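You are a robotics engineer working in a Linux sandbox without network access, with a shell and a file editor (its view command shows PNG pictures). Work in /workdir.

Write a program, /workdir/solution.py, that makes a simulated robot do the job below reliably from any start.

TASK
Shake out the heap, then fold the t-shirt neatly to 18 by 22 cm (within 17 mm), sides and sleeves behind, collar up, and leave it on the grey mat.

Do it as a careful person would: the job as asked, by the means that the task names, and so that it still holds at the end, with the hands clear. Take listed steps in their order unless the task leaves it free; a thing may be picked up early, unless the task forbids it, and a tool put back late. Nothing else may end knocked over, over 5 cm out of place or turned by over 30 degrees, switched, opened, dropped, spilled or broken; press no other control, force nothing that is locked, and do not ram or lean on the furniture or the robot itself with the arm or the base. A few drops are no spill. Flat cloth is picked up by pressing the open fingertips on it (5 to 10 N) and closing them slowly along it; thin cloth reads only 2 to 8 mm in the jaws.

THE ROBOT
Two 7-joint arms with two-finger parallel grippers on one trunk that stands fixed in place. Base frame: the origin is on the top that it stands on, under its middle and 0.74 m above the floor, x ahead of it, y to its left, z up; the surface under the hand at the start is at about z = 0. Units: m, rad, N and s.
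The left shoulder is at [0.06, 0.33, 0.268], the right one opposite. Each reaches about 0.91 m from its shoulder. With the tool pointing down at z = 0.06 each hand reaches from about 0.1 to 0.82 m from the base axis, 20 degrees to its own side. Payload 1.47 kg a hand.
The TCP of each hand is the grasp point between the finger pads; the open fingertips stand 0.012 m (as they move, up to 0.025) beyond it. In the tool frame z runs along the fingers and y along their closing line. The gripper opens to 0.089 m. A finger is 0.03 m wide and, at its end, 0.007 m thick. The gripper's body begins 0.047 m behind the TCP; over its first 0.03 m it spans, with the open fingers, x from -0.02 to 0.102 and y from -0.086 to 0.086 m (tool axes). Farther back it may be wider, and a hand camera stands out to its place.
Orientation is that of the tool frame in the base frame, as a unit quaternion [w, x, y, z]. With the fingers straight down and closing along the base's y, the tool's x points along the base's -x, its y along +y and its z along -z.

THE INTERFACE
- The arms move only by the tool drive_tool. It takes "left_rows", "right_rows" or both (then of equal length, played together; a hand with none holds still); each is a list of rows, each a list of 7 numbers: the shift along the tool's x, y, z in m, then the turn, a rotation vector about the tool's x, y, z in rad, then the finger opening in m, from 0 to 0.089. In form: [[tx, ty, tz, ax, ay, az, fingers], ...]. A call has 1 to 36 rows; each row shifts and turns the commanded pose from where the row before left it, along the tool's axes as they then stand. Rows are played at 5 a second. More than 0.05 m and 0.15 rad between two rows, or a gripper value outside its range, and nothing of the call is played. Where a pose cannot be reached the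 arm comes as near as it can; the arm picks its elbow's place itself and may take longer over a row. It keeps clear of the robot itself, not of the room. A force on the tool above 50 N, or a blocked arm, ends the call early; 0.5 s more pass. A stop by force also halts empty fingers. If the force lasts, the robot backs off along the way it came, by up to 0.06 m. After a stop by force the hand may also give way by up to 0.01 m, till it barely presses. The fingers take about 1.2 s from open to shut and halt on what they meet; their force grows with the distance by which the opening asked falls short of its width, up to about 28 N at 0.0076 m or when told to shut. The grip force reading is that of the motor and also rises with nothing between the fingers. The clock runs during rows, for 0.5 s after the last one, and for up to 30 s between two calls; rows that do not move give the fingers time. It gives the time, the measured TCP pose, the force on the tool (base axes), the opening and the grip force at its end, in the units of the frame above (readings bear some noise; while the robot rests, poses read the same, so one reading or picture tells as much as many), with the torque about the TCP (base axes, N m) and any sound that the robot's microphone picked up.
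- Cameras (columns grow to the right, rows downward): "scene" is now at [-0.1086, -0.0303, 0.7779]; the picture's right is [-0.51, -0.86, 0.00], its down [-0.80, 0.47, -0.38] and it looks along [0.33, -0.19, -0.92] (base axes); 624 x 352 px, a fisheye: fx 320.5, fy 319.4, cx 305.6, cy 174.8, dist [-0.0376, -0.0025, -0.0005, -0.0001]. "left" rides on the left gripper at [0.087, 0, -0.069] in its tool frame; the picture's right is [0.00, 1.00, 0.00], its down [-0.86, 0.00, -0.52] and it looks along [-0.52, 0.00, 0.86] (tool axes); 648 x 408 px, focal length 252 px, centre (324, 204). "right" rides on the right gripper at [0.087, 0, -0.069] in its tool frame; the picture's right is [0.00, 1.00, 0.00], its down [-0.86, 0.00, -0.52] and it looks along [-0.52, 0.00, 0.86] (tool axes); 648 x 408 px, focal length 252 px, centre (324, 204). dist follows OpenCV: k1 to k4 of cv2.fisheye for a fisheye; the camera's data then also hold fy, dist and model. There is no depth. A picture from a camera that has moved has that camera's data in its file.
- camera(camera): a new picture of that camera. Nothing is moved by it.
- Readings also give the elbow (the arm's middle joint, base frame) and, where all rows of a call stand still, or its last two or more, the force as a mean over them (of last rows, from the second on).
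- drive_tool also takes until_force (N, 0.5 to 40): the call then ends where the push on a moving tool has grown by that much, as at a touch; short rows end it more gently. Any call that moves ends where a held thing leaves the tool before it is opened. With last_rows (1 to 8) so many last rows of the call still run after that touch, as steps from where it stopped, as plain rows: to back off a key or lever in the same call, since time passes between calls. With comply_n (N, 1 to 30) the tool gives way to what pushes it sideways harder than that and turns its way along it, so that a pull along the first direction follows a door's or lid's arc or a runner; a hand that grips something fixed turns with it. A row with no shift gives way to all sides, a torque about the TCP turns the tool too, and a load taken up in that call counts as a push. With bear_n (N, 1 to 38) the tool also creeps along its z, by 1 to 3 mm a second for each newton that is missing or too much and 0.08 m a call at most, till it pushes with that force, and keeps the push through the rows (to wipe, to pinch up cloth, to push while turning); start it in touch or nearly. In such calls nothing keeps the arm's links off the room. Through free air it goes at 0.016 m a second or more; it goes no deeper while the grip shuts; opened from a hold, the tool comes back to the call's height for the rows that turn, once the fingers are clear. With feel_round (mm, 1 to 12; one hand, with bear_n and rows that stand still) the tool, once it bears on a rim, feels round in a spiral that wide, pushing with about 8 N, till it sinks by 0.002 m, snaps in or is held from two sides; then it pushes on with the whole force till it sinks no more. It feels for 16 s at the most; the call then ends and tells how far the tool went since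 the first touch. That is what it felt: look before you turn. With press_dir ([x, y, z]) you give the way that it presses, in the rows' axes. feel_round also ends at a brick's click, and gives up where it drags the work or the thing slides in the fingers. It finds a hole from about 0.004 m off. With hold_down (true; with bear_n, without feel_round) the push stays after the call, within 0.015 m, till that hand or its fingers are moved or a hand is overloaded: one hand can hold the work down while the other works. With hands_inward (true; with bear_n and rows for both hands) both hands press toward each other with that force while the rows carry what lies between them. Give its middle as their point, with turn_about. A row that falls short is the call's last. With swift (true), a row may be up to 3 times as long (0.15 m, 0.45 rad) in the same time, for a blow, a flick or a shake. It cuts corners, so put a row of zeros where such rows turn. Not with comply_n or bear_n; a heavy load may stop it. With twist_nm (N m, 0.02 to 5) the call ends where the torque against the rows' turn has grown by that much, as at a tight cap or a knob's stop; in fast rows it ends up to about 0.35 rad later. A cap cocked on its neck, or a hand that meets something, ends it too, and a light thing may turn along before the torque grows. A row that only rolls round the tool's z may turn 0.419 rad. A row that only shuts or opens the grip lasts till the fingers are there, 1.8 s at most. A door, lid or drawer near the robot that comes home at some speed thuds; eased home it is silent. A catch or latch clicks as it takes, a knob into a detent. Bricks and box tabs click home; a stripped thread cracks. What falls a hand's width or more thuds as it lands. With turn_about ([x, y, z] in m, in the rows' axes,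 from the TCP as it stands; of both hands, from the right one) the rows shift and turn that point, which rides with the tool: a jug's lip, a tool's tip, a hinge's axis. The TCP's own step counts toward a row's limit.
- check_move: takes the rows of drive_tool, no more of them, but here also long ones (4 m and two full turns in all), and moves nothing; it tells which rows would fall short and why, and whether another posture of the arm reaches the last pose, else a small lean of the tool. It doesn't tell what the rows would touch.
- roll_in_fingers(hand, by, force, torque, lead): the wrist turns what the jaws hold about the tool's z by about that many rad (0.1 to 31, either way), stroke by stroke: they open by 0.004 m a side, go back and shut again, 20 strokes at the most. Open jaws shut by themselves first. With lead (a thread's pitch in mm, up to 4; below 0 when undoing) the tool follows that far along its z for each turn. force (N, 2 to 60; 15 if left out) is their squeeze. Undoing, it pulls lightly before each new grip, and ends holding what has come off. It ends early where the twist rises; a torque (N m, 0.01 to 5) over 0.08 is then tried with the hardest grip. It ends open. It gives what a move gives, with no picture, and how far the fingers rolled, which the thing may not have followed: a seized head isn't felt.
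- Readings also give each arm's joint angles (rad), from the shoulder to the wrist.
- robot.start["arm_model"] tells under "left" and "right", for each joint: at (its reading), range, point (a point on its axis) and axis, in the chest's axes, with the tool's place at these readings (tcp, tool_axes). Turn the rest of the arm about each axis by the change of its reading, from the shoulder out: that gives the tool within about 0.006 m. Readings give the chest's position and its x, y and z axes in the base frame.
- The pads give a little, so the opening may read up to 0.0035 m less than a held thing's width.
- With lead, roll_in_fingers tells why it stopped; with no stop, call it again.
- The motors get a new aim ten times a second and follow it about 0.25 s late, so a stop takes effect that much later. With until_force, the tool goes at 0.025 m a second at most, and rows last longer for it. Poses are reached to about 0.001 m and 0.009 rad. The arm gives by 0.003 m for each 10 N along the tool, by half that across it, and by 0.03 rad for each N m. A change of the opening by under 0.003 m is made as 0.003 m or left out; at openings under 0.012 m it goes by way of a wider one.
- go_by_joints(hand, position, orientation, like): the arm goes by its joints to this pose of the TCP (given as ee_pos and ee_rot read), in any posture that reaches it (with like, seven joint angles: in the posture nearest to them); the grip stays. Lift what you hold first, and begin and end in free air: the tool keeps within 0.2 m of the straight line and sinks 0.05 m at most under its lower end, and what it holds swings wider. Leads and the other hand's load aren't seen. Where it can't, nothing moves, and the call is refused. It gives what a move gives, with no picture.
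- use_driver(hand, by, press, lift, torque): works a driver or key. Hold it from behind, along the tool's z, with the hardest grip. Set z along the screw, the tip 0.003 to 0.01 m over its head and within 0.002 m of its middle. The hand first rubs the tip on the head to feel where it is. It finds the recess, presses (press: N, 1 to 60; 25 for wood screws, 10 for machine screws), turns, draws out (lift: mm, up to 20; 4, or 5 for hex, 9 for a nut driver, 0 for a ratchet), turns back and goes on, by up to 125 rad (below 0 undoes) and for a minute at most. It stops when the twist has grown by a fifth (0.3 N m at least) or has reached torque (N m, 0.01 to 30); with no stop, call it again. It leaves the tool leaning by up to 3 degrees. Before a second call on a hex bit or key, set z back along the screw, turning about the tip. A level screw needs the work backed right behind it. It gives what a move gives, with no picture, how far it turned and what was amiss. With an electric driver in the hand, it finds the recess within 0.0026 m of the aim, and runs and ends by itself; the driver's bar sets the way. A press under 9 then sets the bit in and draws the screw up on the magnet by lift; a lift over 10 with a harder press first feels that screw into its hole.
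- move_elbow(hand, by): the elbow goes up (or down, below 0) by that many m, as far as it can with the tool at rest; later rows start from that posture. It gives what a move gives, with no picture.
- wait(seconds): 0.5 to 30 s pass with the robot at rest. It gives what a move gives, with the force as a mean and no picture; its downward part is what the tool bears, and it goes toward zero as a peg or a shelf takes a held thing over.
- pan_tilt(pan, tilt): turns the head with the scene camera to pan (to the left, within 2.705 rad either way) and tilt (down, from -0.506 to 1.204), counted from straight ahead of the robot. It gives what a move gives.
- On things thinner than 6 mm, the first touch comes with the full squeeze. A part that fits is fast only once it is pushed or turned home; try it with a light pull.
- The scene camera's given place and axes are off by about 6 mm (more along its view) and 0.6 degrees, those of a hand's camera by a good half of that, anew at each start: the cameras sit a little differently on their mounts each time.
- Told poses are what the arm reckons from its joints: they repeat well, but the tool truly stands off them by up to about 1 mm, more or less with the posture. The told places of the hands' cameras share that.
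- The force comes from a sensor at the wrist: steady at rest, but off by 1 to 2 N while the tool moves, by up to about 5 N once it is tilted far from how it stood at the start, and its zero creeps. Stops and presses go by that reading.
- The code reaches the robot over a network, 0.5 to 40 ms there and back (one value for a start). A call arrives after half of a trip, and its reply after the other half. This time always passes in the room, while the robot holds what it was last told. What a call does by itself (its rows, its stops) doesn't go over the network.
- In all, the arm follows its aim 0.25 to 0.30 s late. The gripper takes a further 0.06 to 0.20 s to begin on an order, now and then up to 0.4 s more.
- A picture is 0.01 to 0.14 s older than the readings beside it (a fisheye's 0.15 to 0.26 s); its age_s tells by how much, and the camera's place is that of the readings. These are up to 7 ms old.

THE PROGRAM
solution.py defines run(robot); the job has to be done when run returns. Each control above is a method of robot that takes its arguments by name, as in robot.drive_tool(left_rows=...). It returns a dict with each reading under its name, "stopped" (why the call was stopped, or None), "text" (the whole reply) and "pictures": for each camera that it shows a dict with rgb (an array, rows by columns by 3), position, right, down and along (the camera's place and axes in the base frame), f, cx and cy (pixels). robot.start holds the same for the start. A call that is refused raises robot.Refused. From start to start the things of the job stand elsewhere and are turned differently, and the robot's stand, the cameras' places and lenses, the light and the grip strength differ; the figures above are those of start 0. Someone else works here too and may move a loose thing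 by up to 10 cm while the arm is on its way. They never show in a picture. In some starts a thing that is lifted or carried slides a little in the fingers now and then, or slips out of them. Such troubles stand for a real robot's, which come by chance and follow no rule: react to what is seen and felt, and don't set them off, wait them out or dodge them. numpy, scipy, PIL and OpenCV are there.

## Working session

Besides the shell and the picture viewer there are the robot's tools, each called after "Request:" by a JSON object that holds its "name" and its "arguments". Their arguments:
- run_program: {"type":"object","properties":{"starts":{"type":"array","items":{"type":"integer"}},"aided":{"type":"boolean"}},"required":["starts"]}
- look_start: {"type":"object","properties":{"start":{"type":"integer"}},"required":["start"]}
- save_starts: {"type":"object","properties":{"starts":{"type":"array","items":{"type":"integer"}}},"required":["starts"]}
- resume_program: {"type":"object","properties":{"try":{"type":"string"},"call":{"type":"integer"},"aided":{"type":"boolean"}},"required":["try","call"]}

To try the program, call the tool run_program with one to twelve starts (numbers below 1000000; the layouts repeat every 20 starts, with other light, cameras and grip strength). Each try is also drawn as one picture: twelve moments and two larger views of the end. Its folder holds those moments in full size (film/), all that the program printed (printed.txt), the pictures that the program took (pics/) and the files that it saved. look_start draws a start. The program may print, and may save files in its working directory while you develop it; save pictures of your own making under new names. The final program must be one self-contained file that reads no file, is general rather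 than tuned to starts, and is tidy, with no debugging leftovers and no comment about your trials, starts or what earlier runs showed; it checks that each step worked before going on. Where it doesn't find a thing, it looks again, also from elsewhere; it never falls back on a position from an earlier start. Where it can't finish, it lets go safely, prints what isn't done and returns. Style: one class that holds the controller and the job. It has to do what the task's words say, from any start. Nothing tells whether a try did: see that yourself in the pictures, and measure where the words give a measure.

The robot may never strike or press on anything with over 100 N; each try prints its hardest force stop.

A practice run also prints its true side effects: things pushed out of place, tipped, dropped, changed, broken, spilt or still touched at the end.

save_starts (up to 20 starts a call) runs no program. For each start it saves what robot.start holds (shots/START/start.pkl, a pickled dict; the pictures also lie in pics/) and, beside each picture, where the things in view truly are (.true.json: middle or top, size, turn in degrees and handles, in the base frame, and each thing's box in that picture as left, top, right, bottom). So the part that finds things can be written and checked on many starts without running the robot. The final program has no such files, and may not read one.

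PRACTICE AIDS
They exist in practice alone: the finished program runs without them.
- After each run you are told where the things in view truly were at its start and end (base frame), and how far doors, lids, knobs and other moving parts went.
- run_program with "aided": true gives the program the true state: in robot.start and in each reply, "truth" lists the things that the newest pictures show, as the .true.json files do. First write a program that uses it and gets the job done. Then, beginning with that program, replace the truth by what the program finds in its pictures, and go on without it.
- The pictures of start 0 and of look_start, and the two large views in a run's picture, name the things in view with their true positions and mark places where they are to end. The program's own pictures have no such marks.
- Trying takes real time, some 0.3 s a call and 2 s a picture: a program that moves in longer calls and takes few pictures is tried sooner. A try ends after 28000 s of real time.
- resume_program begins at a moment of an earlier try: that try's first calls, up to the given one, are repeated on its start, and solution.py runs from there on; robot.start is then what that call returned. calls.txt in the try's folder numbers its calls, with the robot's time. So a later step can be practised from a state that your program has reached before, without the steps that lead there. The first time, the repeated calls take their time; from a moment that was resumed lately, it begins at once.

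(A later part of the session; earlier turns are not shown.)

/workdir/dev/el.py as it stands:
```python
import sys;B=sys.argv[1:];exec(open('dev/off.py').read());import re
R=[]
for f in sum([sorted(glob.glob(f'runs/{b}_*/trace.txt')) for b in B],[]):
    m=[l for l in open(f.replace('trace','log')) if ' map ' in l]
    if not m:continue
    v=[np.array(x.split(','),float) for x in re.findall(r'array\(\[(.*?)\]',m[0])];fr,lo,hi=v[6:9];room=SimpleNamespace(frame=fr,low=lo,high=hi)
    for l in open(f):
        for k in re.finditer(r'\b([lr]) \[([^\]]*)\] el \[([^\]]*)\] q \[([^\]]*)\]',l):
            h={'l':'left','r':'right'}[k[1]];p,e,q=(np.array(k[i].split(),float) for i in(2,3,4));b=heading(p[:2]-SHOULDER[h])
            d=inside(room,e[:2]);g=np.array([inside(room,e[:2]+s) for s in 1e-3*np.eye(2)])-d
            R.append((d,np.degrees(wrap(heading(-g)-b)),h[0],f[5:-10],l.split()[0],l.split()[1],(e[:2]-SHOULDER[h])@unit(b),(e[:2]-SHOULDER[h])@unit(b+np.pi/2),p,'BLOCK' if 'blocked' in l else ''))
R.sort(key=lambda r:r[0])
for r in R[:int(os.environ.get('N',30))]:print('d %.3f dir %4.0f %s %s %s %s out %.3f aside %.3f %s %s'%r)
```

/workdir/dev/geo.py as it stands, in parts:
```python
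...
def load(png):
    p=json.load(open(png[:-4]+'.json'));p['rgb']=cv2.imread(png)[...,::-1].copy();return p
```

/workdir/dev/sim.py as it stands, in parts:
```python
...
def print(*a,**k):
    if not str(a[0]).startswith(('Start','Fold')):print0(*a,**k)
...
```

```bash
cd /workdir; python3 dev/seq.py 027; N=25 python3 dev/el.py 027; cat dev/off.py dev/mock.py dev/lk.py dev/seq.py dev/yk.py
```

```text
0 : [19 y78] ti62 [47U y50] en-9 [82 y69] en-9 [126 y69] ti63 [159U y59] en-9 [202U y57] en-9 [238 y45] en-9 [276 w84 y27] sh-3 [324 w29 c12,21 s244,244 SIDE1 r31 DRAG r43 SIDE-1 r38 HALF
1 : [21 y76] ti30 [53 y34] en2 [97U w89 y37] ti30 [128 y42] en-40 [187U w88 y14] ti31 [217 y59] en0 [251 y37] en1 [290 y31] sh11 !(the left hand holds no cloth) [319 y37] en2 [354 y38] en2 [389 y37] sh12 !(the left hand holds no cloth) [410 y41] en3
2 : [23 y77] ti-145 [52 y55] en-14 [93U y66] en-14 [135 w83 y32] sh51 [187 w18 c15,19 s251,248 SIDE1 r26 DRAG r26 SIDE-1 r25 HALF FINAL(276: 0.1871 0.2159 0.9224 847 0.0575)
3 : [18 y75] ti71 [60U y59] en21 [103U y57] en19 [141U y36] en20 [179U y19] en13 [219U y18] ti58 [254 y66] ti-95 [279 y38] ti-119 [312 y40] en20 !(stopped in row 10 (left hand): the arm was bl) [370 y31] sh21 [415U w61 c77,17 s158,204] en19
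4 : [21 y77] ti61 [54U y53] en-9 [87U y49] ti64 [129 y57] en-9 [167 y44] en-9 [204 y22] en-10 [254 y25] en-9 [310 y29] ti41 [347 y43] en-9 [381 y28] en-10
5 : [22 y74] ti-147 [49 y47] en-14 [89U w85 y32] en-19 [131 w86 y32] sh49 [178 w37 c14,17 s242,220] sh48 [229 w38 c16,17 s243,219] en-18 [271 y33] sh49 [319 w52 c22,10 s228,199] sh49 [374 w40 c21,17 s234,228 SIDE1 r38 DRAG r31 SIDE-1
7 : [19 y75] ti28 [47 y29] ti29 [77 y61] ti31 [107 y47] ti-140 [136 y44] en2 !(the right hand holds no cloth) [159 y44] en2 !(the right hand holds no cloth) [188 y43] en0 !(the right hand holds no cloth) [212 y44] en2 !(the right hand holds no cloth) [244 y44] ti-148 [273 y28] en4 [315 y55] en2 [354 y60] en2 [386 y59] en5 [424 y55] ti-137
9 : [24 y77] ti-152 [52U y35] en-9 [93U y67] en-9 [130 w87 y31] sh54 [178 w32 c21,21 s243,244 SIDE1 r40 DRAG r28 SIDE-1 r38 DRAG r41 HALF FINAL(300: 0.2012 0.2218 0.9126 770 0.1070) [300U y69] ti-138 [335U y54] ti39 [367 y57] en-9 [412 y38] en-10
11 : [19 y76] ti31 [46 y48] en-1 [88 y59] ti29 [118 y61] en0 [163 y71] ti31 [193 y41] en-1 [234 w81 y17] sh-12 [273 w46 c18,22 s252,237 SIDE-1 r38 SIDE1 r32 HALF !(stopped in row 4 (left hand): the held thing ) r44 HALF FINAL(380: 0.1808 0.2079 0.9321 851 0.0540)
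12 : [19 y74] ti29 [45 y34] en0 [85 y67] ti-32 [117 y60] en0 [154 w79 y56] ti-152 [187 y39] en0 [233U y70] en0 [271 y32] sh10 [309 w49 c7,6 s236,251] sh-10 [353 w39 c15,13 s246,247 SIDE-1 r38 SIDE1 r48 HALF
14 : [19 y73] ti-150 [45 y53] en-12 [85U w88 y48] en-12 [132 y42] en-10 [178 w89 y23] sh55 [236 w46 c12,22 s203,238] en-15 [270 y29] sh52 !(stopped in row 3 (left hand): the arm was blo) [332 w53 c23,6 s193,178] sh52 !(stopped in row 3 (left hand): the arm was blo) [392 w40 c17,15 s207,195] sh52
19 : [19 y76] ti29 [49 y26] en5 [101 w89 y24] sh9 [143 w36 c18,15 s232,253 SIDE-1 r27 SIDE1 r39 HALF !(the right hand holds no cloth) r34 HALF FINAL(248: 0.1905 0.2247 0.8956 922 0.0385)
d 0.084 dir  127 l 027_start9 t173.6 drive_tool out -0.124 aside 0.170 [0.298 0.367 0.12 ] 
d 0.100 dir  130 l 027_start2 t182.9 drive_tool out -0.098 aside 0.133 [0.328 0.357 0.12 ] 
d 0.107 dir  129 l 027_start5 t369.3 drive_tool out -0.096 aside 0.126 [0.335 0.36  0.12 ] 
d 0.108 dir  119 l 027_start5 t95.6 drive_tool out -0.132 aside 0.106 [0.293 0.397 0.119] 
d 0.113 dir  129 l 027_start5 t173.2 drive_tool out -0.092 aside 0.121 [0.336 0.362 0.119] 
d 0.116 dir  129 l 027_start5 t223.2 drive_tool out -0.087 aside 0.121 [0.34  0.364 0.12 ] 
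d 0.122 dir  127 l 027_start14 t319.8 drive_tool out -0.121 aside 0.099 [0.315 0.366 0.12 ] BLOCK
d 0.122 dir  129 l 027_start5 t314.7 drive_tool out -0.099 aside 0.104 [0.334 0.363 0.12 ] 
d 0.123 dir  127 l 027_start14 t378.4 drive_tool out -0.105 aside 0.109 [0.312 0.365 0.101] BLOCK
d 0.123 dir  127 l 027_start14 t316.9 drive_tool out -0.106 aside 0.108 [0.315 0.365 0.099] BLOCK
d 0.124 dir  127 l 027_start14 t376.5 drive_tool out -0.087 aside 0.122 [0.314 0.365 0.08 ] 
d 0.124 dir  127 l 027_start14 t375.6 drive_tool out -0.088 aside 0.121 [0.314 0.365 0.08 ] BLOCK
d 0.124 dir  127 l 027_start14 t317.9 drive_tool out -0.104 aside 0.109 [0.315 0.365 0.099] 
d 0.124 dir -140 l 027_start14 t364.6 drive_tool out -0.069 aside -0.151 [0.082 0.062 0.448] 
d 0.125 dir -141 l 027_start14 t425.6 drive_tool out -0.069 aside -0.150 [0.086 0.06  0.449] 
d 0.127 dir   93 l 027_start3 t354.4 drive_tool out -0.026 aside 0.097 [0.449 0.313 0.285] BLOCK
d 0.128 dir   93 l 027_start3 t355.9 drive_tool out -0.026 aside 0.096 [0.449 0.312 0.285] 
d 0.128 dir  128 l 027_start14 t231.1 drive_tool out -0.123 aside 0.088 [0.306 0.358 0.119] 
d 0.132 dir  124 l 027_start5 t283.6 drive_tool out -0.130 aside 0.073 [0.305 0.38  0.12 ] 
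d 0.134 dir -141 l 027_start14 t219.8 drive_tool out -0.066 aside -0.139 [0.089 0.044 0.45 ] 
d 0.135 dir -147 l 027_start9 t289.1 drive_tool out -0.138 aside -0.082 [0.113 0.093 0.121] 
d 0.135 dir -145 l 027_start2 t172.9 drive_tool out -0.074 aside -0.121 [0.109 0.088 0.458] 
d 0.136 dir -146 l 027_start14 t305.2 drive_tool out -0.059 aside -0.158 [0.105 0.091 0.458] 
d 0.137 dir -148 l 027_start5 t358.2 drive_tool out -0.065 aside -0.136 [0.114 0.096 0.459] 
d 0.138 dir -152 l 027_start0 t429.0 drive_tool out -0.141 aside -0.083 [0.125 0.129 0.119] 
import sys,glob,json,time,pickle,os;sys.path.insert(0,'dev')
from geo import load
from build import DEF
V=dict(DEF)
exec(''.join(open(f).read() for f in sorted(glob.glob('src/[a-d]_*.py'))))
np.set_printoptions(precision=3,suppress=True,linewidth=170)
MATS={1:(.195,.02,-90),3:(.145,-.13,-90),11:(.195,.12,-90),4:(-.011,-.088,45),14:(.06,-.088,45),0:(.06,-.018,45),2:(.131,-.018,45),9:(.131,.053,45),5:(.202,.053,45)}
class Fake: start={}
def setup(s):
    f=ShirtFolder(Fake);f.note=lambda *a:print('   ',*a);x,y,a=MATS[s];fr=np.array([x,y,np.radians(a)+np.pi/2])
    B=lambda lo,hi:SimpleNamespace(frame=fr,low=np.array(lo),high=np.array(hi))
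    f.mat=B([-.43,-.27],[.43,.27]);f.table=B([-.66,-.29],[.66,.56]);f.room=B([-.66,-.79],[1.16,.56])
    f.set_room(f.mat,f.table,f.room)
    if a<0: f.clutter=(abs(GRID[...,0]-(x+.1))<.11)&(GRID[...,1]>y+.28)&(GRID[...,1]<y+.55);f.from_clutter=distance_from(f.clutter)
    return f
# kinematic mock with a scripted flat shirt: finds exceptions and over-long rows
exec(open('dev/off.py').read())
class Robot:
    class Refused(Exception):pass
    def __init__(s):
        s.p={h:REST[h][:3].copy() for h in HANDS};s.r={h:Rotation.from_euler('x',np.pi) for h in HANDS};s.o={h:.089 for h in HANDS};s.t=0;s.start=s.reply()
    def reply(s):
        d=dict(stopped=None,time=s.t)
        for h in HANDS:
            d[h+'_ee_pos']=s.p[h].tolist();d[h+'_ee_rot']=np.roll(s.r[h].as_quat(),1).tolist();d[h+'_opening']=max(s.o[h],.003)
            d[h+'_ft_force']=[0,0,0];d[h+'_joint angles']=[0]*7;d[h+'_elbow']=[*SHOULDER[h],.5]
        return d
    def drive_tool(s,left_rows=None,right_rows=None,swift=False,**k):
        if left_rows and right_rows: assert len(left_rows)==len(right_rows)
        for h,rows in zip(HANDS,(left_rows,right_rows)):
            if not rows:continue
            assert 1<=len(rows)<=36,len(rows);n=len(rows)
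            for r in rows:
                r=np.array(r);assert norm(r[:3])<=.05*(3 if swift else 1) and norm(r[3:6])<=.15*(3 if swift else 1),r
                s.p[h]=s.p[h]+s.r[h].apply(r[:3]);s.r[h]=s.r[h]*Rotation.from_rotvec(r[3:6]);s.o[h]=r[6]
        s.t+=n*.2+.5;return s.reply()
    def go_by_joints(s,hand,position,orientation,like):
        s.p[hand]=np.array(position);s.r[hand]=Rotation.from_quat(np.roll(orientation,-1));return s.reply()
    def pan_tilt(s,**k):return s.reply()
    def wait(s,**k):return s.reply()
def poly_view(P):
    m=cv2.fillPoly(np.zeros(GRID.shape[:2],np.uint8),[np.int32((P-GRID_CORNER)/CELL+.5)[:,::-1]],1)
    z=np.zeros(m.shape,np.float32);return SimpleNamespace(yellow=np.float32(m),red=z,light=z,seen=z==0)
def make(layout):
    f=setup(layout);f.robot=Robot();f.reading=f.robot.start;f.snap=lambda *a:None
    f.note=lambda *a:print('  t%.1f'%f.reading['time'],*[str(x).replace('\n','') for x in a])
    f.view=lambda *a:poly_view(f.poly);f.note_clutter=lambda *a:None
    return f
if __name__=='__main__':
    f=make(1);fr=np.array([.16,0.,0.1]);P=OUTLINE.copy();f.poly=place(fr,P);f.expected=np.array([.4,0])
    fs=f.fold_side
    def fold_side(frame,side,line):
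        fs(frame,side,line);P[:,0]=side*np.minimum(side*P[:,0],line);f.poly=place(fr,P)
    f.fold_side=fold_side
    t=time.time();print(f.next_step(),time.time()-t)
    f.poly=place(fr+[.05,-.1,.4],OUTLINE);s=f.look()
    for up in(0,1):
        t=time.time();print(f.hang_by_shoulders(fr+[.05,-.1,.4],up),time.time()-t)
    t=time.time();f.hang_by_ends(s);print(time.time()-t)
    t=time.time();f.hang_by_tip(s);print(time.time()-t)
    f.let_go()
# one row per run: every look, seen from above, centred on the shirt
exec(open('dev/off.py').read())
import re
def crop(p,c,half=.33,res=.003,z=.005):
    n=int(2*half/res);g=np.stack(np.mgrid[0:n,0:n],-1)*-res+c+half
    return cv2.remap(p['rgb'],project(p,np.dstack([g,g[...,0]*0+z])),None,1)[...,::-1].copy()
if __name__=='__main__':
  res=float(sys.argv[1]);rows=[]
  for r in sys.argv[2:]:
    L=open(r+'/log.txt').read().split('\n');ims=[]
    for i,l in enumerate(L):
        m=re.match(r't(\S+) r\d+ p(\d+) look \[(.*?)\] (\S+) (\d+)',l)
        if not m:continue
        F=sorted(f for f in glob.glob(r+'/pics/*.png') if '/000_' not in f);p=load(F[int(m[2])-1])
        c=np.array(m[3].split(),float);im=crop(p,c,.31,res)
        act=''
        for l2 in L[i+1:]:
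            w=l2.split()
            if len(w)<4:continue
            if w[3]=='look':break
            if w[3]=='yoke':act+='y%.1f '%(float(w[-1])*1e3)
            if w[3] in('tip','ends','shoulders','setback','side','half'):act+=w[3][:4]+' '
            if w[3] in('tip','ends','carry'):
                for q in re.findall(r"'(?:left|right)': array\(\[\[?(.*?)\]",l2):
                    q=np.array(q.split(','),float);cv2.circle(im,tuple(np.int32((c+.31-q[:2])/res)[::-1].tolist()),4,(0,0,255),1)
        cv2.putText(im,'%s t%d'%(r.split('start')[1],float(m[1])),(3,14),0,.5,(0,255,0),1);cv2.putText(im,act,(3,im.shape[0]-5),0,.45,(255,255,255),1);ims.append(im)
    rows.append(ims)
  n=max(map(len,rows));cv2.imwrite('pics/s.png',np.vstack([np.hstack(r+[r[0]*0]*(n-len(r))) for r in rows]))
import sys,re,glob,numpy as np
for d in sorted(glob.glob(f'runs/{sys.argv[1]}_start*'),key=lambda d:int(d.split('start')[1])):
    out=[];up=''
    for l in open(d+'/log.txt'):
        p=l.split()
        if len(p)<4:continue
        k=p[3];t=float(p[0][1:]) if p[0][0]=='t' and p[0][1].isdigit() else 0
        if k=='whole':err=float(p[-2]);out.append('[%d%s%s'%(t,'U' if p[-1]=='True' else '',' w%.0f'%(err*1e4) if err<.009 else ''))
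        elif k=='yoke':out[-1]+=' y%.0f'%(float(p[-1])*1e4)
        elif k=='spread':v=[float(x) for x in re.findall(r'-?\d+\.\d*',l.split('spread')[1])];out[-1]+=' c%.0f,%.0f s%.0f,%.0f'%tuple(1000*np.array(v[:4]))
        elif k in('tip','ends','shoulders'):out[-1]+=']' if out[-1][0]=='[' else '';out.append(k[:2]+'%d'%np.degrees((float(re.findall(r'-?\d+\.\d*',l.split('}')[1])[2])+np.pi*(1+(k=='shoulders')))%(2*np.pi)-np.pi))
        elif k=='side':out.append('SIDE'+p[4])
        elif k=='half':out.append('HALF')
        elif k=='drags':out.append('DRAG')
        elif k=='refit':out.append('r%.0f'%(1e4*float(re.search(r'\] ([\d.]+)',l)[1])))
        elif k=='final':out.append('FINAL(%d: %s)'%(t,' '.join(p[4:])))
        elif k=='setback':out.append('!(%s)'%' '.join(p[4:])[:45])
        elif k=='EXC':out.append('EXC')
    print(d.split('start')[1],':',' '.join(out))
# yk.py cols res run... : every look after an 'ends' lay, with the fitted yoke
import sys;B=sys.argv[1:];sys.argv=sys.argv[:1]
exec(open('dev/lk.py').read().split("if __name__")[0])
ims=[];res=float(B[1]);H=.3
for r in sum([sorted(glob.glob('runs/'+b.replace('_','_start'))) for b in B[2:]],[]):
    L=open(r+'/log.txt').read().split('\n');F=sorted(f for f in glob.glob(r+'/pics/*.png') if '/000_' not in f);last='';prev=None
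    for i,l in enumerate(L):
        w=l.split()
        if len(w)>3 and w[3] in('tip','ends','shoulders','setback','side'):last=w[3]
        m=re.match(r't(\S+) r\d+ p(\d+) look \[(.*?)\] (\S+) (\d+)',l)
        if not m or last!='ends':continue
        y=[x for x in L[i+1:i+4] if ' yoke ' in x]
        if not y:continue
        c=np.array(m[3].split(),float);im=crop(load(F[int(m[2])-1]),c,H,res)
        fr=np.array(re.search(r'\[(.*?)\]',y[0])[1].split(),float);px=lambda q:np.int32((c+H-q)/res)[...,::-1]
        for q in px(place(fr,YOKE[::2,:2])):cv2.circle(im,tuple(q.tolist()),1,(255,0,0),-1)
        for q in px(place(fr,SHOULDERS)):cv2.circle(im,tuple(q.tolist()),4,(0,0,255),1)
        nx=[x.split()[3][:4] for x in L[i+1:i+22] if len(x.split())>3 and x.split()[3] in('tip','ends','shoulders')][:1]
        cv2.putText(im,'%s t%d y%.1f a%.0f %s'%(r[5:].replace('start',''),float(m[1]),1e3*float(y[0].split()[-1]),1e3*float(m[4]),nx),(3,14),0,.45,(0,255,0),1)
        ims.append(im[:int(len(im)*.9)])
cols=int(B[0])
while len(ims)%cols:ims.append(ims[0]*0)
cv2.imwrite('pics/s.png',np.vstack([np.hstack(ims[j:j+cols]) for j in range(0,len(ims),cols)]));print(len(ims))
```

```bash
cd /workdir; python3 dev/lk.py .0040 runs/027_start{0,1,4,7,11,12}
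```

```text
(no output)
```

View /workdir/pics/s.png

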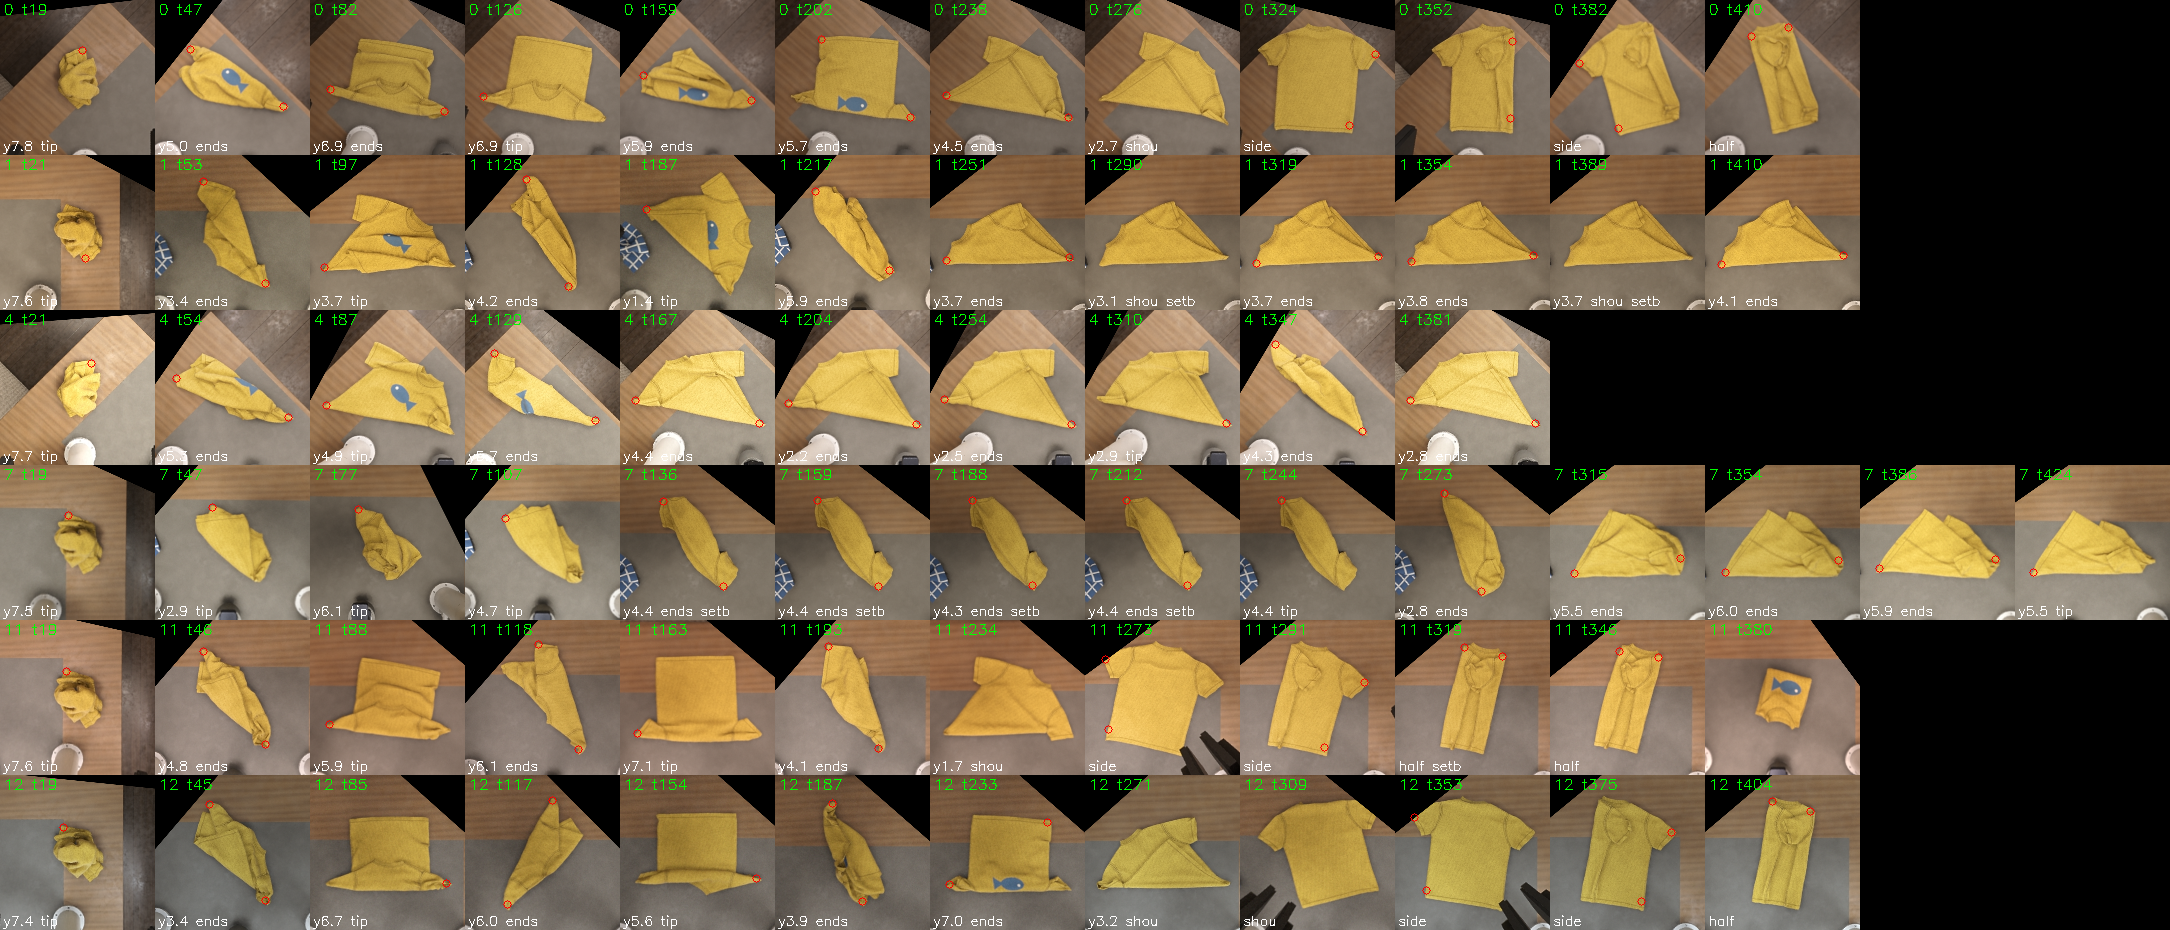

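```bash
cd /workdir; grep -E ' (map|yoke|plan|ends|look) ' runs/027_start4/log.txt | cut -c1-330 | sed -n '1p;14,60p'; cat dev/kin.py | head -60
```

```text
t18.5 r31 p4 map namespace(frame=array([0.18 , 0.   , 0.794]), low=array([-0.346, -0.622]), high=array([0.196, 0.234])) namespace(frame=array([0.18 , 0.   , 0.794]), low=array([-0.624, -0.858]), high=array([0.212, 0.466])) namespace(frame=array([0.18 , 0.   , 0.794]), low=array([-0.624, -0.858]), high=array([0.712, 0.966])) [0.3
t129.5 r835 p15 plan ends [ 0.206  0.208 -0.172] 0.0249 0.0199 0.0309
t129.5 r835 p15 ends {'left': array([0.526, 0.274, 0.028, 0.989, 0.   , 0.   ]), 'right': array([ 0.26 , -0.13 ,  0.028,  0.989,  0.   ,  0.   ])} [ 0.206  0.208 -0.172] 0.0249
t167.4 r1117 p19 look [0.308 0.214] 0.0908 0 True TRUTH {'centre': [0.292, 0.192, 0.006], 'corners': [[0.414, 0.345, 0.002], [0.245, 0.467, 0.016], [0.152, -0.051, 0.01], [0.449, 0.03, 0.005]], 'top_z': 0.037, 'own_corners': [[0.158, -0.059, 0.01], [0.37, 0.144, 0.034], [0.245, 0.467, 0.016], [0.453, 0.04, 0.003]], 'lies_open': 
t167.4 r1117 p19 yoke [0.058 0.095 0.717] 0.0044
t167.4 r1118 p19 plan ends [ 0.202  0.208 -0.161] 0.0249 0.0176 0.0316
t167.4 r1118 p19 ends {'left': array([0.255, 0.462, 0.028, 1.392, 0.   , 0.   ]), 'right': array([ 0.165, -0.035,  0.028,  1.392,  0.   ,  0.   ])} [ 0.202  0.208 -0.161] 0.0249
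t204.2 r1403 p23 look [0.305 0.217] 0.0961 0 True TRUTH {'centre': [0.29, 0.193, 0.005], 'corners': [[0.403, 0.354, 0.002], [0.241, 0.468, 0.02], [0.155, -0.061, 0.008], [0.457, 0.034, 0.006]], 'top_z': 0.03, 'own_corners': [[0.155, -0.061, 0.008], [0.385, 0.141, 0.019], [0.235, 0.463, 0.021], [0.461, 0.044, 0.005]], 'lies_open'
t204.2 r1403 p23 yoke [0.047 0.107 0.498] 0.0022
t204.2 r1405 p23 plan shoulders [0.458 0.281 3.918] -0.0502 0.0065 -0.0402
t204.2 r1407 p23 plan shoulders [0.542 0.096 2.815] -0.0744 0.0050 -0.0637
t204.2 r1409 p23 plan shoulders [0.478 0.291 3.781] -0.0490 0.0052 -0.0386
t204.2 r1411 p23 plan shoulders [0.543 0.142 2.969] -0.0867 0.0041 -0.0715
t204.2 r1412 p23 plan ends [ 0.205  0.208 -0.175] 0.0255 0.0208 0.0313
t204.2 r1412 p23 ends {'left': array([0.242, 0.472, 0.028, 1.404, 0.   , 0.   ]), 'right': array([ 0.156, -0.039,  0.028, -1.737,  0.   ,  0.   ])} [ 0.205  0.208 -0.175] 0.0255
t254.7 r1731 p27 look [0.298 0.211] 0.0947 0 True TRUTH {'centre': [0.288, 0.185, 0.005], 'corners': [[0.403, 0.345, 0.002], [0.25, 0.461, 0.023], [0.15, -0.066, 0.01], [0.449, 0.023, 0.007]], 'top_z': 0.031, 'own_corners': [[0.15, -0.066, 0.01], [0.384, 0.123, 0.019], [0.246, 0.454, 0.025], [0.454, 0.034, 0.005]], 'lies_open': 
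t254.7 r1731 p27 yoke [0.04  0.105 0.482] 0.0025
t254.7 r1733 p27 plan shoulders [0.459 0.28  3.919] -0.0517 0.0074 -0.0419
t254.7 r1735 p27 plan shoulders [0.542 0.104 2.833] -0.0774 0.0056 -0.0671
t254.7 r1737 p27 plan shoulders [0.417 0.284 4.101] -0.0474 0.0058 -0.0371
t254.7 r1739 p27 plan shoulders [0.546 0.143 2.982] -0.0817 0.0059 -0.0715
t254.7 r1739 p27 plan ends [ 0.202  0.209 -0.171] 0.0256 0.0197 0.0317
t254.7 r1739 p27 ends {'left': array([0.249, 0.464, 0.028, 1.375, 0.   , 0.   ]), 'right': array([ 0.148, -0.043,  0.028, -1.767,  0.   ,  0.   ])} [ 0.202  0.209 -0.171] 0.0256
t310.1 r2071 p31 look [0.287 0.21 ] 0.0937 0 True TRUTH {'centre': [0.278, 0.185, 0.006], 'corners': [[0.396, 0.343, 0.002], [0.242, 0.455, 0.016], [0.144, -0.069, 0.01], [0.432, 0.027, 0.007]], 'top_z': 0.03, 'own_corners': [[0.144, -0.069, 0.01], [0.37, 0.133, 0.02], [0.244, 0.451, 0.03], [0.436, 0.037, 0.005]], 'lies_open': 0
t310.1 r2071 p31 yoke [0.023 0.115 0.46 ] 0.0029
t310.1 r2073 p31 plan shoulders [0.465 0.285 3.869] -0.0502 0.0050 -0.0397
t310.1 r2074 p31 plan shoulders [0.545 0.097 2.829] -0.0765 0.0071 -0.0667
t310.1 r2076 p31 plan shoulders [0.479 0.291 3.778] -0.0496 0.0051 -0.0391
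t310.1 r2077 p31 plan shoulders [0.543 0.143 2.983] -0.0798 0.0054 -0.0695
t310.1 r2077 p31 plan tip [ 0.16  -0.077  0.727] 0.0229 0.0083 0.0324
t347.9 r2395 p34 look [0.327 0.116] 0.0494 0 True TRUTH {'centre': [0.343, 0.118, 0.016], 'corners': [[0.513, 0.277, 0.002], [0.476, 0.301, 0.003], [0.143, -0.086, 0.006], [0.143, -0.086, 0.006]], 'top_z': 0.05, 'own_corners': [[0.143, -0.086, 0.006], [0.341, 0.07, 0.001], [0.507, 0.286, 0.008], [0.336, 0.183, 0.005]], 'lies_ope
t347.9 r2396 p34 yoke [0.067 0.341 5.376] 0.0043
t347.9 r2396 p34 plan ends [ 0.207  0.208 -0.166] 0.0252 0.0220 0.0306
t347.9 r2396 p34 ends {'left': array([0.5  , 0.283, 0.028, 0.786, 0.   , 0.   ]), 'right': array([ 0.152, -0.065,  0.028,  0.786,  0.   ,  0.   ])} [ 0.207  0.208 -0.166] 0.0252
t381.9 r2822 p38 look [0.308 0.212] 0.0887 0 True TRUTH {'centre': [0.292, 0.192, 0.006], 'corners': [[0.407, 0.351, 0.002], [0.248, 0.469, 0.016], [0.156, -0.061, 0.009], [0.445, 0.029, 0.003]], 'top_z': 0.024, 'own_corners': [[0.156, -0.061, 0.009], [0.386, 0.132, 0.013], [0.248, 0.469, 0.016], [0.45, 0.04, 0.001]], 'lies_open
t381.9 r2822 p38 yoke [0.041 0.115 0.47 ] 0.0028
t381.9 r2823 p38 plan shoulders [0.461 0.281 3.9  ] -0.0515 0.0064 -0.0414
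t381.9 r2825 p38 plan shoulders [0.543 0.096 2.814] -0.0750 0.0058 -0.0648
t381.9 r2826 p38 plan shoulders [0.417 0.284 4.098] -0.0485 0.0047 -0.0364
t381.9 r2828 p38 plan shoulders [0.543 0.14  2.975] -0.0804 0.0050 -0.0699
t381.9 r2828 p38 plan ends [ 0.203  0.207 -0.175] 0.0254 0.0200 0.0314
t381.9 r2828 p38 ends {'left': array([0.257, 0.462, 0.028, 1.388, 0.   , 0.   ]), 'right': array([ 0.164, -0.039,  0.028, -1.754,  0.   ,  0.   ])} [ 0.203  0.207 -0.175] 0.0254
import numpy as np
from scipy.spatial.transform import Rotation as Rot
class Arm:
    def __init__(s,m,chest):
        s.at=np.array(m['at']);s.rng=np.array(m['range']);s.pt=np.array(m['point'])+chest;s.ax=np.array(m['axis'])
        s.ax/=np.linalg.norm(s.ax,axis=1)[:,None];s.tcp=np.array(m['tcp'])+chest;s.R=np.array(m['tool_axes']).T
    def fk(s,q):
        R=np.eye(3);t=np.zeros(3);P=[];A=[]
        Rs=Rot.from_rotvec(s.ax*(q-s.at)[:,None]).as_matrix()
        for i in range(7):
            P.append(R@s.pt[i]+t);A.append(R@s.ax[i])
            t=t+R@(s.pt[i]-Rs[i]@s.pt[i]);R=R@Rs[i]
        return R@s.tcp+t,R@s.R,np.array(P),np.array(A)
    def ik(s,p,R,q0,pref=None,it=60):
        q=np.array(q0,float)
        for k in range(it):
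            a,Ra,P,A=s.fk(q)
            e=np.r_[p-a,.3*Rot.from_matrix(R@Ra.T).as_rotvec()]
            if np.linalg.norm(e)<1e-3 and (pref is None or k>it//2):break
            J=np.vstack([np.cross(A,a-P).T,.3*A.T]);Ji=J.T@np.linalg.inv(J@J.T+1e-3*np.eye(6))
            d=Ji@e
            if pref is not None and k<it//2:
                g=np.zeros(7);g[2]=-.5*q[2];d+=(np.eye(7)-np.linalg.pinv(J)@J)@g
            d*=min(1,.4/(np.abs(d).max()+1e-9));q=np.clip(q+d,s.rng[:,0]+.03,s.rng[:,1]-.03)
        return q,np.linalg.norm(e)
```

```bash
cd /workdir; python3 - <<'E'
import json,glob
for s in range(20):
    t=json.load(open(sorted(glob.glob(f'shots/{s}/pics/*scene*.true.json'))[0]))
    T=t if isinstance(t,list) else t.get('things',t)
    print(s,[(x['name'],[round(v,3) for v in (x.get('middle') or x.get('top'))],x.get('turn'),x.get('size')) for x in T])
E
```

```text
Traceback (most recent call last):
  File "<stdin>", line 5, in <module>
TypeError: 'NoneType' object is not iterable
```

```bash
cd /workdir; timeout 550 python3 dev/sim.py 4 0,1,2 v 2>&1 | grep -E 'plan shoulders|^4 |margins' | cut -c1-200; grep -E ' map ' runs/027_start4/log.txt; python3 - <<'E'
import json,glob
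t=json.load(open(sorted(glob.glob(f'/workdir/shots/4/pics/*scene*.true.json'))[0]))
print(t)
E
```

```text
  t106.0 plan shoulders [0.535 0.084 2.775] -0.07006592921555015 0.005226165752121897 -0.05963377894118671
  t106.0 plan shoulders [0.413 0.288 4.079] -0.03262699259114625 0.004965631406376209 -0.021944839044940156
  t106.0 plan shoulders [ 0.483 -0.015  2.298] -0.12378406221527442 -0.0018139869568478822 -0.07716993134398065
  t106.0 plan shoulders [ 0.453 -0.084  2.129] -0.12174869907282469 0.005006796259827001 -0.1112507379507728
  t134.7 margins {1: -0.0, -1: -0.046, 0: -0.039}
  t148.0 margins {1: 0.002, -1: -0.046, 0: -0.043}
  t162.3 margins {1: -0.118, -1: 0.038, 0: -0.012}
  t178.4 margins {1: -0.123, -1: 0.04, 0: -0.016}
  t192.2 margins {1: -0.073, -1: -0.003, 0: -0.006}
4 0 217s/11s travel 0.019 ti53 en-10U ti-142 en-10 sh53 side1 drag(8,0,-15) side-1 drag(-5,-3,-9) half
  t51.9 plan shoulders [0.403 0.292 4.122] -0.024307075242413507 0.005038954228039766 -0.013818761510825436
  t51.9 plan shoulders [0.538 0.088 2.815] -0.06964919424009122 0.004972272918833537 -0.05900224070990896
  t51.9 plan shoulders [0.41  0.292 4.096] -0.028081430506140787 0.005574404060528337 -0.01775375172429929
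  t51.9 plan shoulders [0.548 0.133 2.968] -0.08227684952630414 0.0060895220046580795 -0.07210370612770156
  t78.3 margins {1: 0.011, -1: -0.057, 0: -0.055}
  t91.6 margins {1: 0.006, -1: -0.057, 0: -0.054}
  t105.7 margins {1: -0.118, -1: 0.04, 0: -0.011}
  t121.8 margins {1: -0.12, -1: 0.04, 0: -0.011}
  t150.5 plan shoulders [0.398 0.295 4.138] -0.028074775110193646 0.003378278699156134 -0.008979652215721157
  t150.5 plan shoulders [0.541 0.088 2.817] -0.0708052981916114 0.00719443142463147 -0.06096362761900084
  t150.5 plan shoulders [0.415 0.29  4.08 ] -0.031884453508793945 0.0066382033249856726 -0.021875914506289704
  t150.5 plan shoulders [0.549 0.127 2.961] -0.08443874129596575 0.005276949838775096 -0.07402182624759827
  t178.6 margins {1: 0.019, -1: -0.071, 0: -0.043}
  t191.9 margins {1: 0.021, -1: -0.071, 0: -0.043}
  t206.0 margins {1: -0.128, -1: 0.04, 0: -0.009}
  t222.1 margins {1: -0.129, -1: 0.04, 0: -0.014}
  t235.9 margins {1: -0.081, -1: -0.001, 0: -0.006}
4 1 257s/18s travel -0.003 ti53 en-10 sh56 side1 drag(9,-1,-15) side-1 drag(0,0,0)! en-10 sh57 side1 drag(10,0,-17) side-1 drag(-5,-2,-12) half
  t106.3 plan shoulders [0.4   0.295 4.127] -0.024290262359937205 0.004229226344694401 -0.009705161986817527
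  t106.3 plan shoulders [0.534 0.081 2.76 ] -0.06940903078516061 0.005626579789200226 -0.059097004721920685
  t106.3 plan shoulders [0.41  0.29  4.105] -0.029475918949800207 0.006590086668848194 -0.019452944950454666
  t106.3 plan shoulders [0.546 0.133 2.966] -0.08104084014829172 0.00527326873370157 -0.07062282076840219
  t133.9 margins {1: 0.013, -1: -0.054, 0: -0.058}
  t147.2 margins {1: 0.014, -1: -0.055, 0: -0.053}
  t160.7 margins {1: -0.101, -1: 0.023, 0: -0.013}
  t176.8 margins {1: -0.086, -1: 0.007, 0: -0.016}
  t191.5 margins {1: -0.137, -1: 0.04, 0: -0.006}
4 2 214s/11s travel 0.014 ti65 en-10U ti64 en-10 sh56 side1 drag(8,-1,-14) side-1 drag(3,0,-6) half
t18.5 r31 p4 map namespace(frame=array([0.18 , 0.   , 0.794]), low=array([-0.346, -0.622]), high=array([0.196, 0.234])) namespace(frame=array([0.18 , 0.   , 0.794]), low=array([-0.624, -0.858]), high=array([0.212, 0.466])) namespace(frame=array([0.18 , 0.   , 0.794]), low=array([-0.624, -0.858]), high=array([0.712, 0.966])) [0.325 0.351]
{'time_s': 0.0, 'things': [{'name': 'grey mat', 'top': [-0.011, -0.088, 0.0], 'size': [0.86, 0.54], 'yaw': 45.0}, {'name': 'yellow t-shirt', 'centre': [0.323, 0.336, 0.032], 'corners': [[0.43, 0.359, 0.002], [0.208, 0.373, 0.004], [0.213, 0.315, 0.004], [0.433, 0.269, 0.009]], 'top_z': 0.112, 'own_corners': [[0.264, 0.284, 0.001], [0.317, 0.334, 0.001], [0.422, 0.285, 0.001], [0.234, 0.364, 0.001]], 'lies_open': 0.21, 'neck': [0.405, 0.367, 0.005], 'box': [138, 116, 197, 193]}]}
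```

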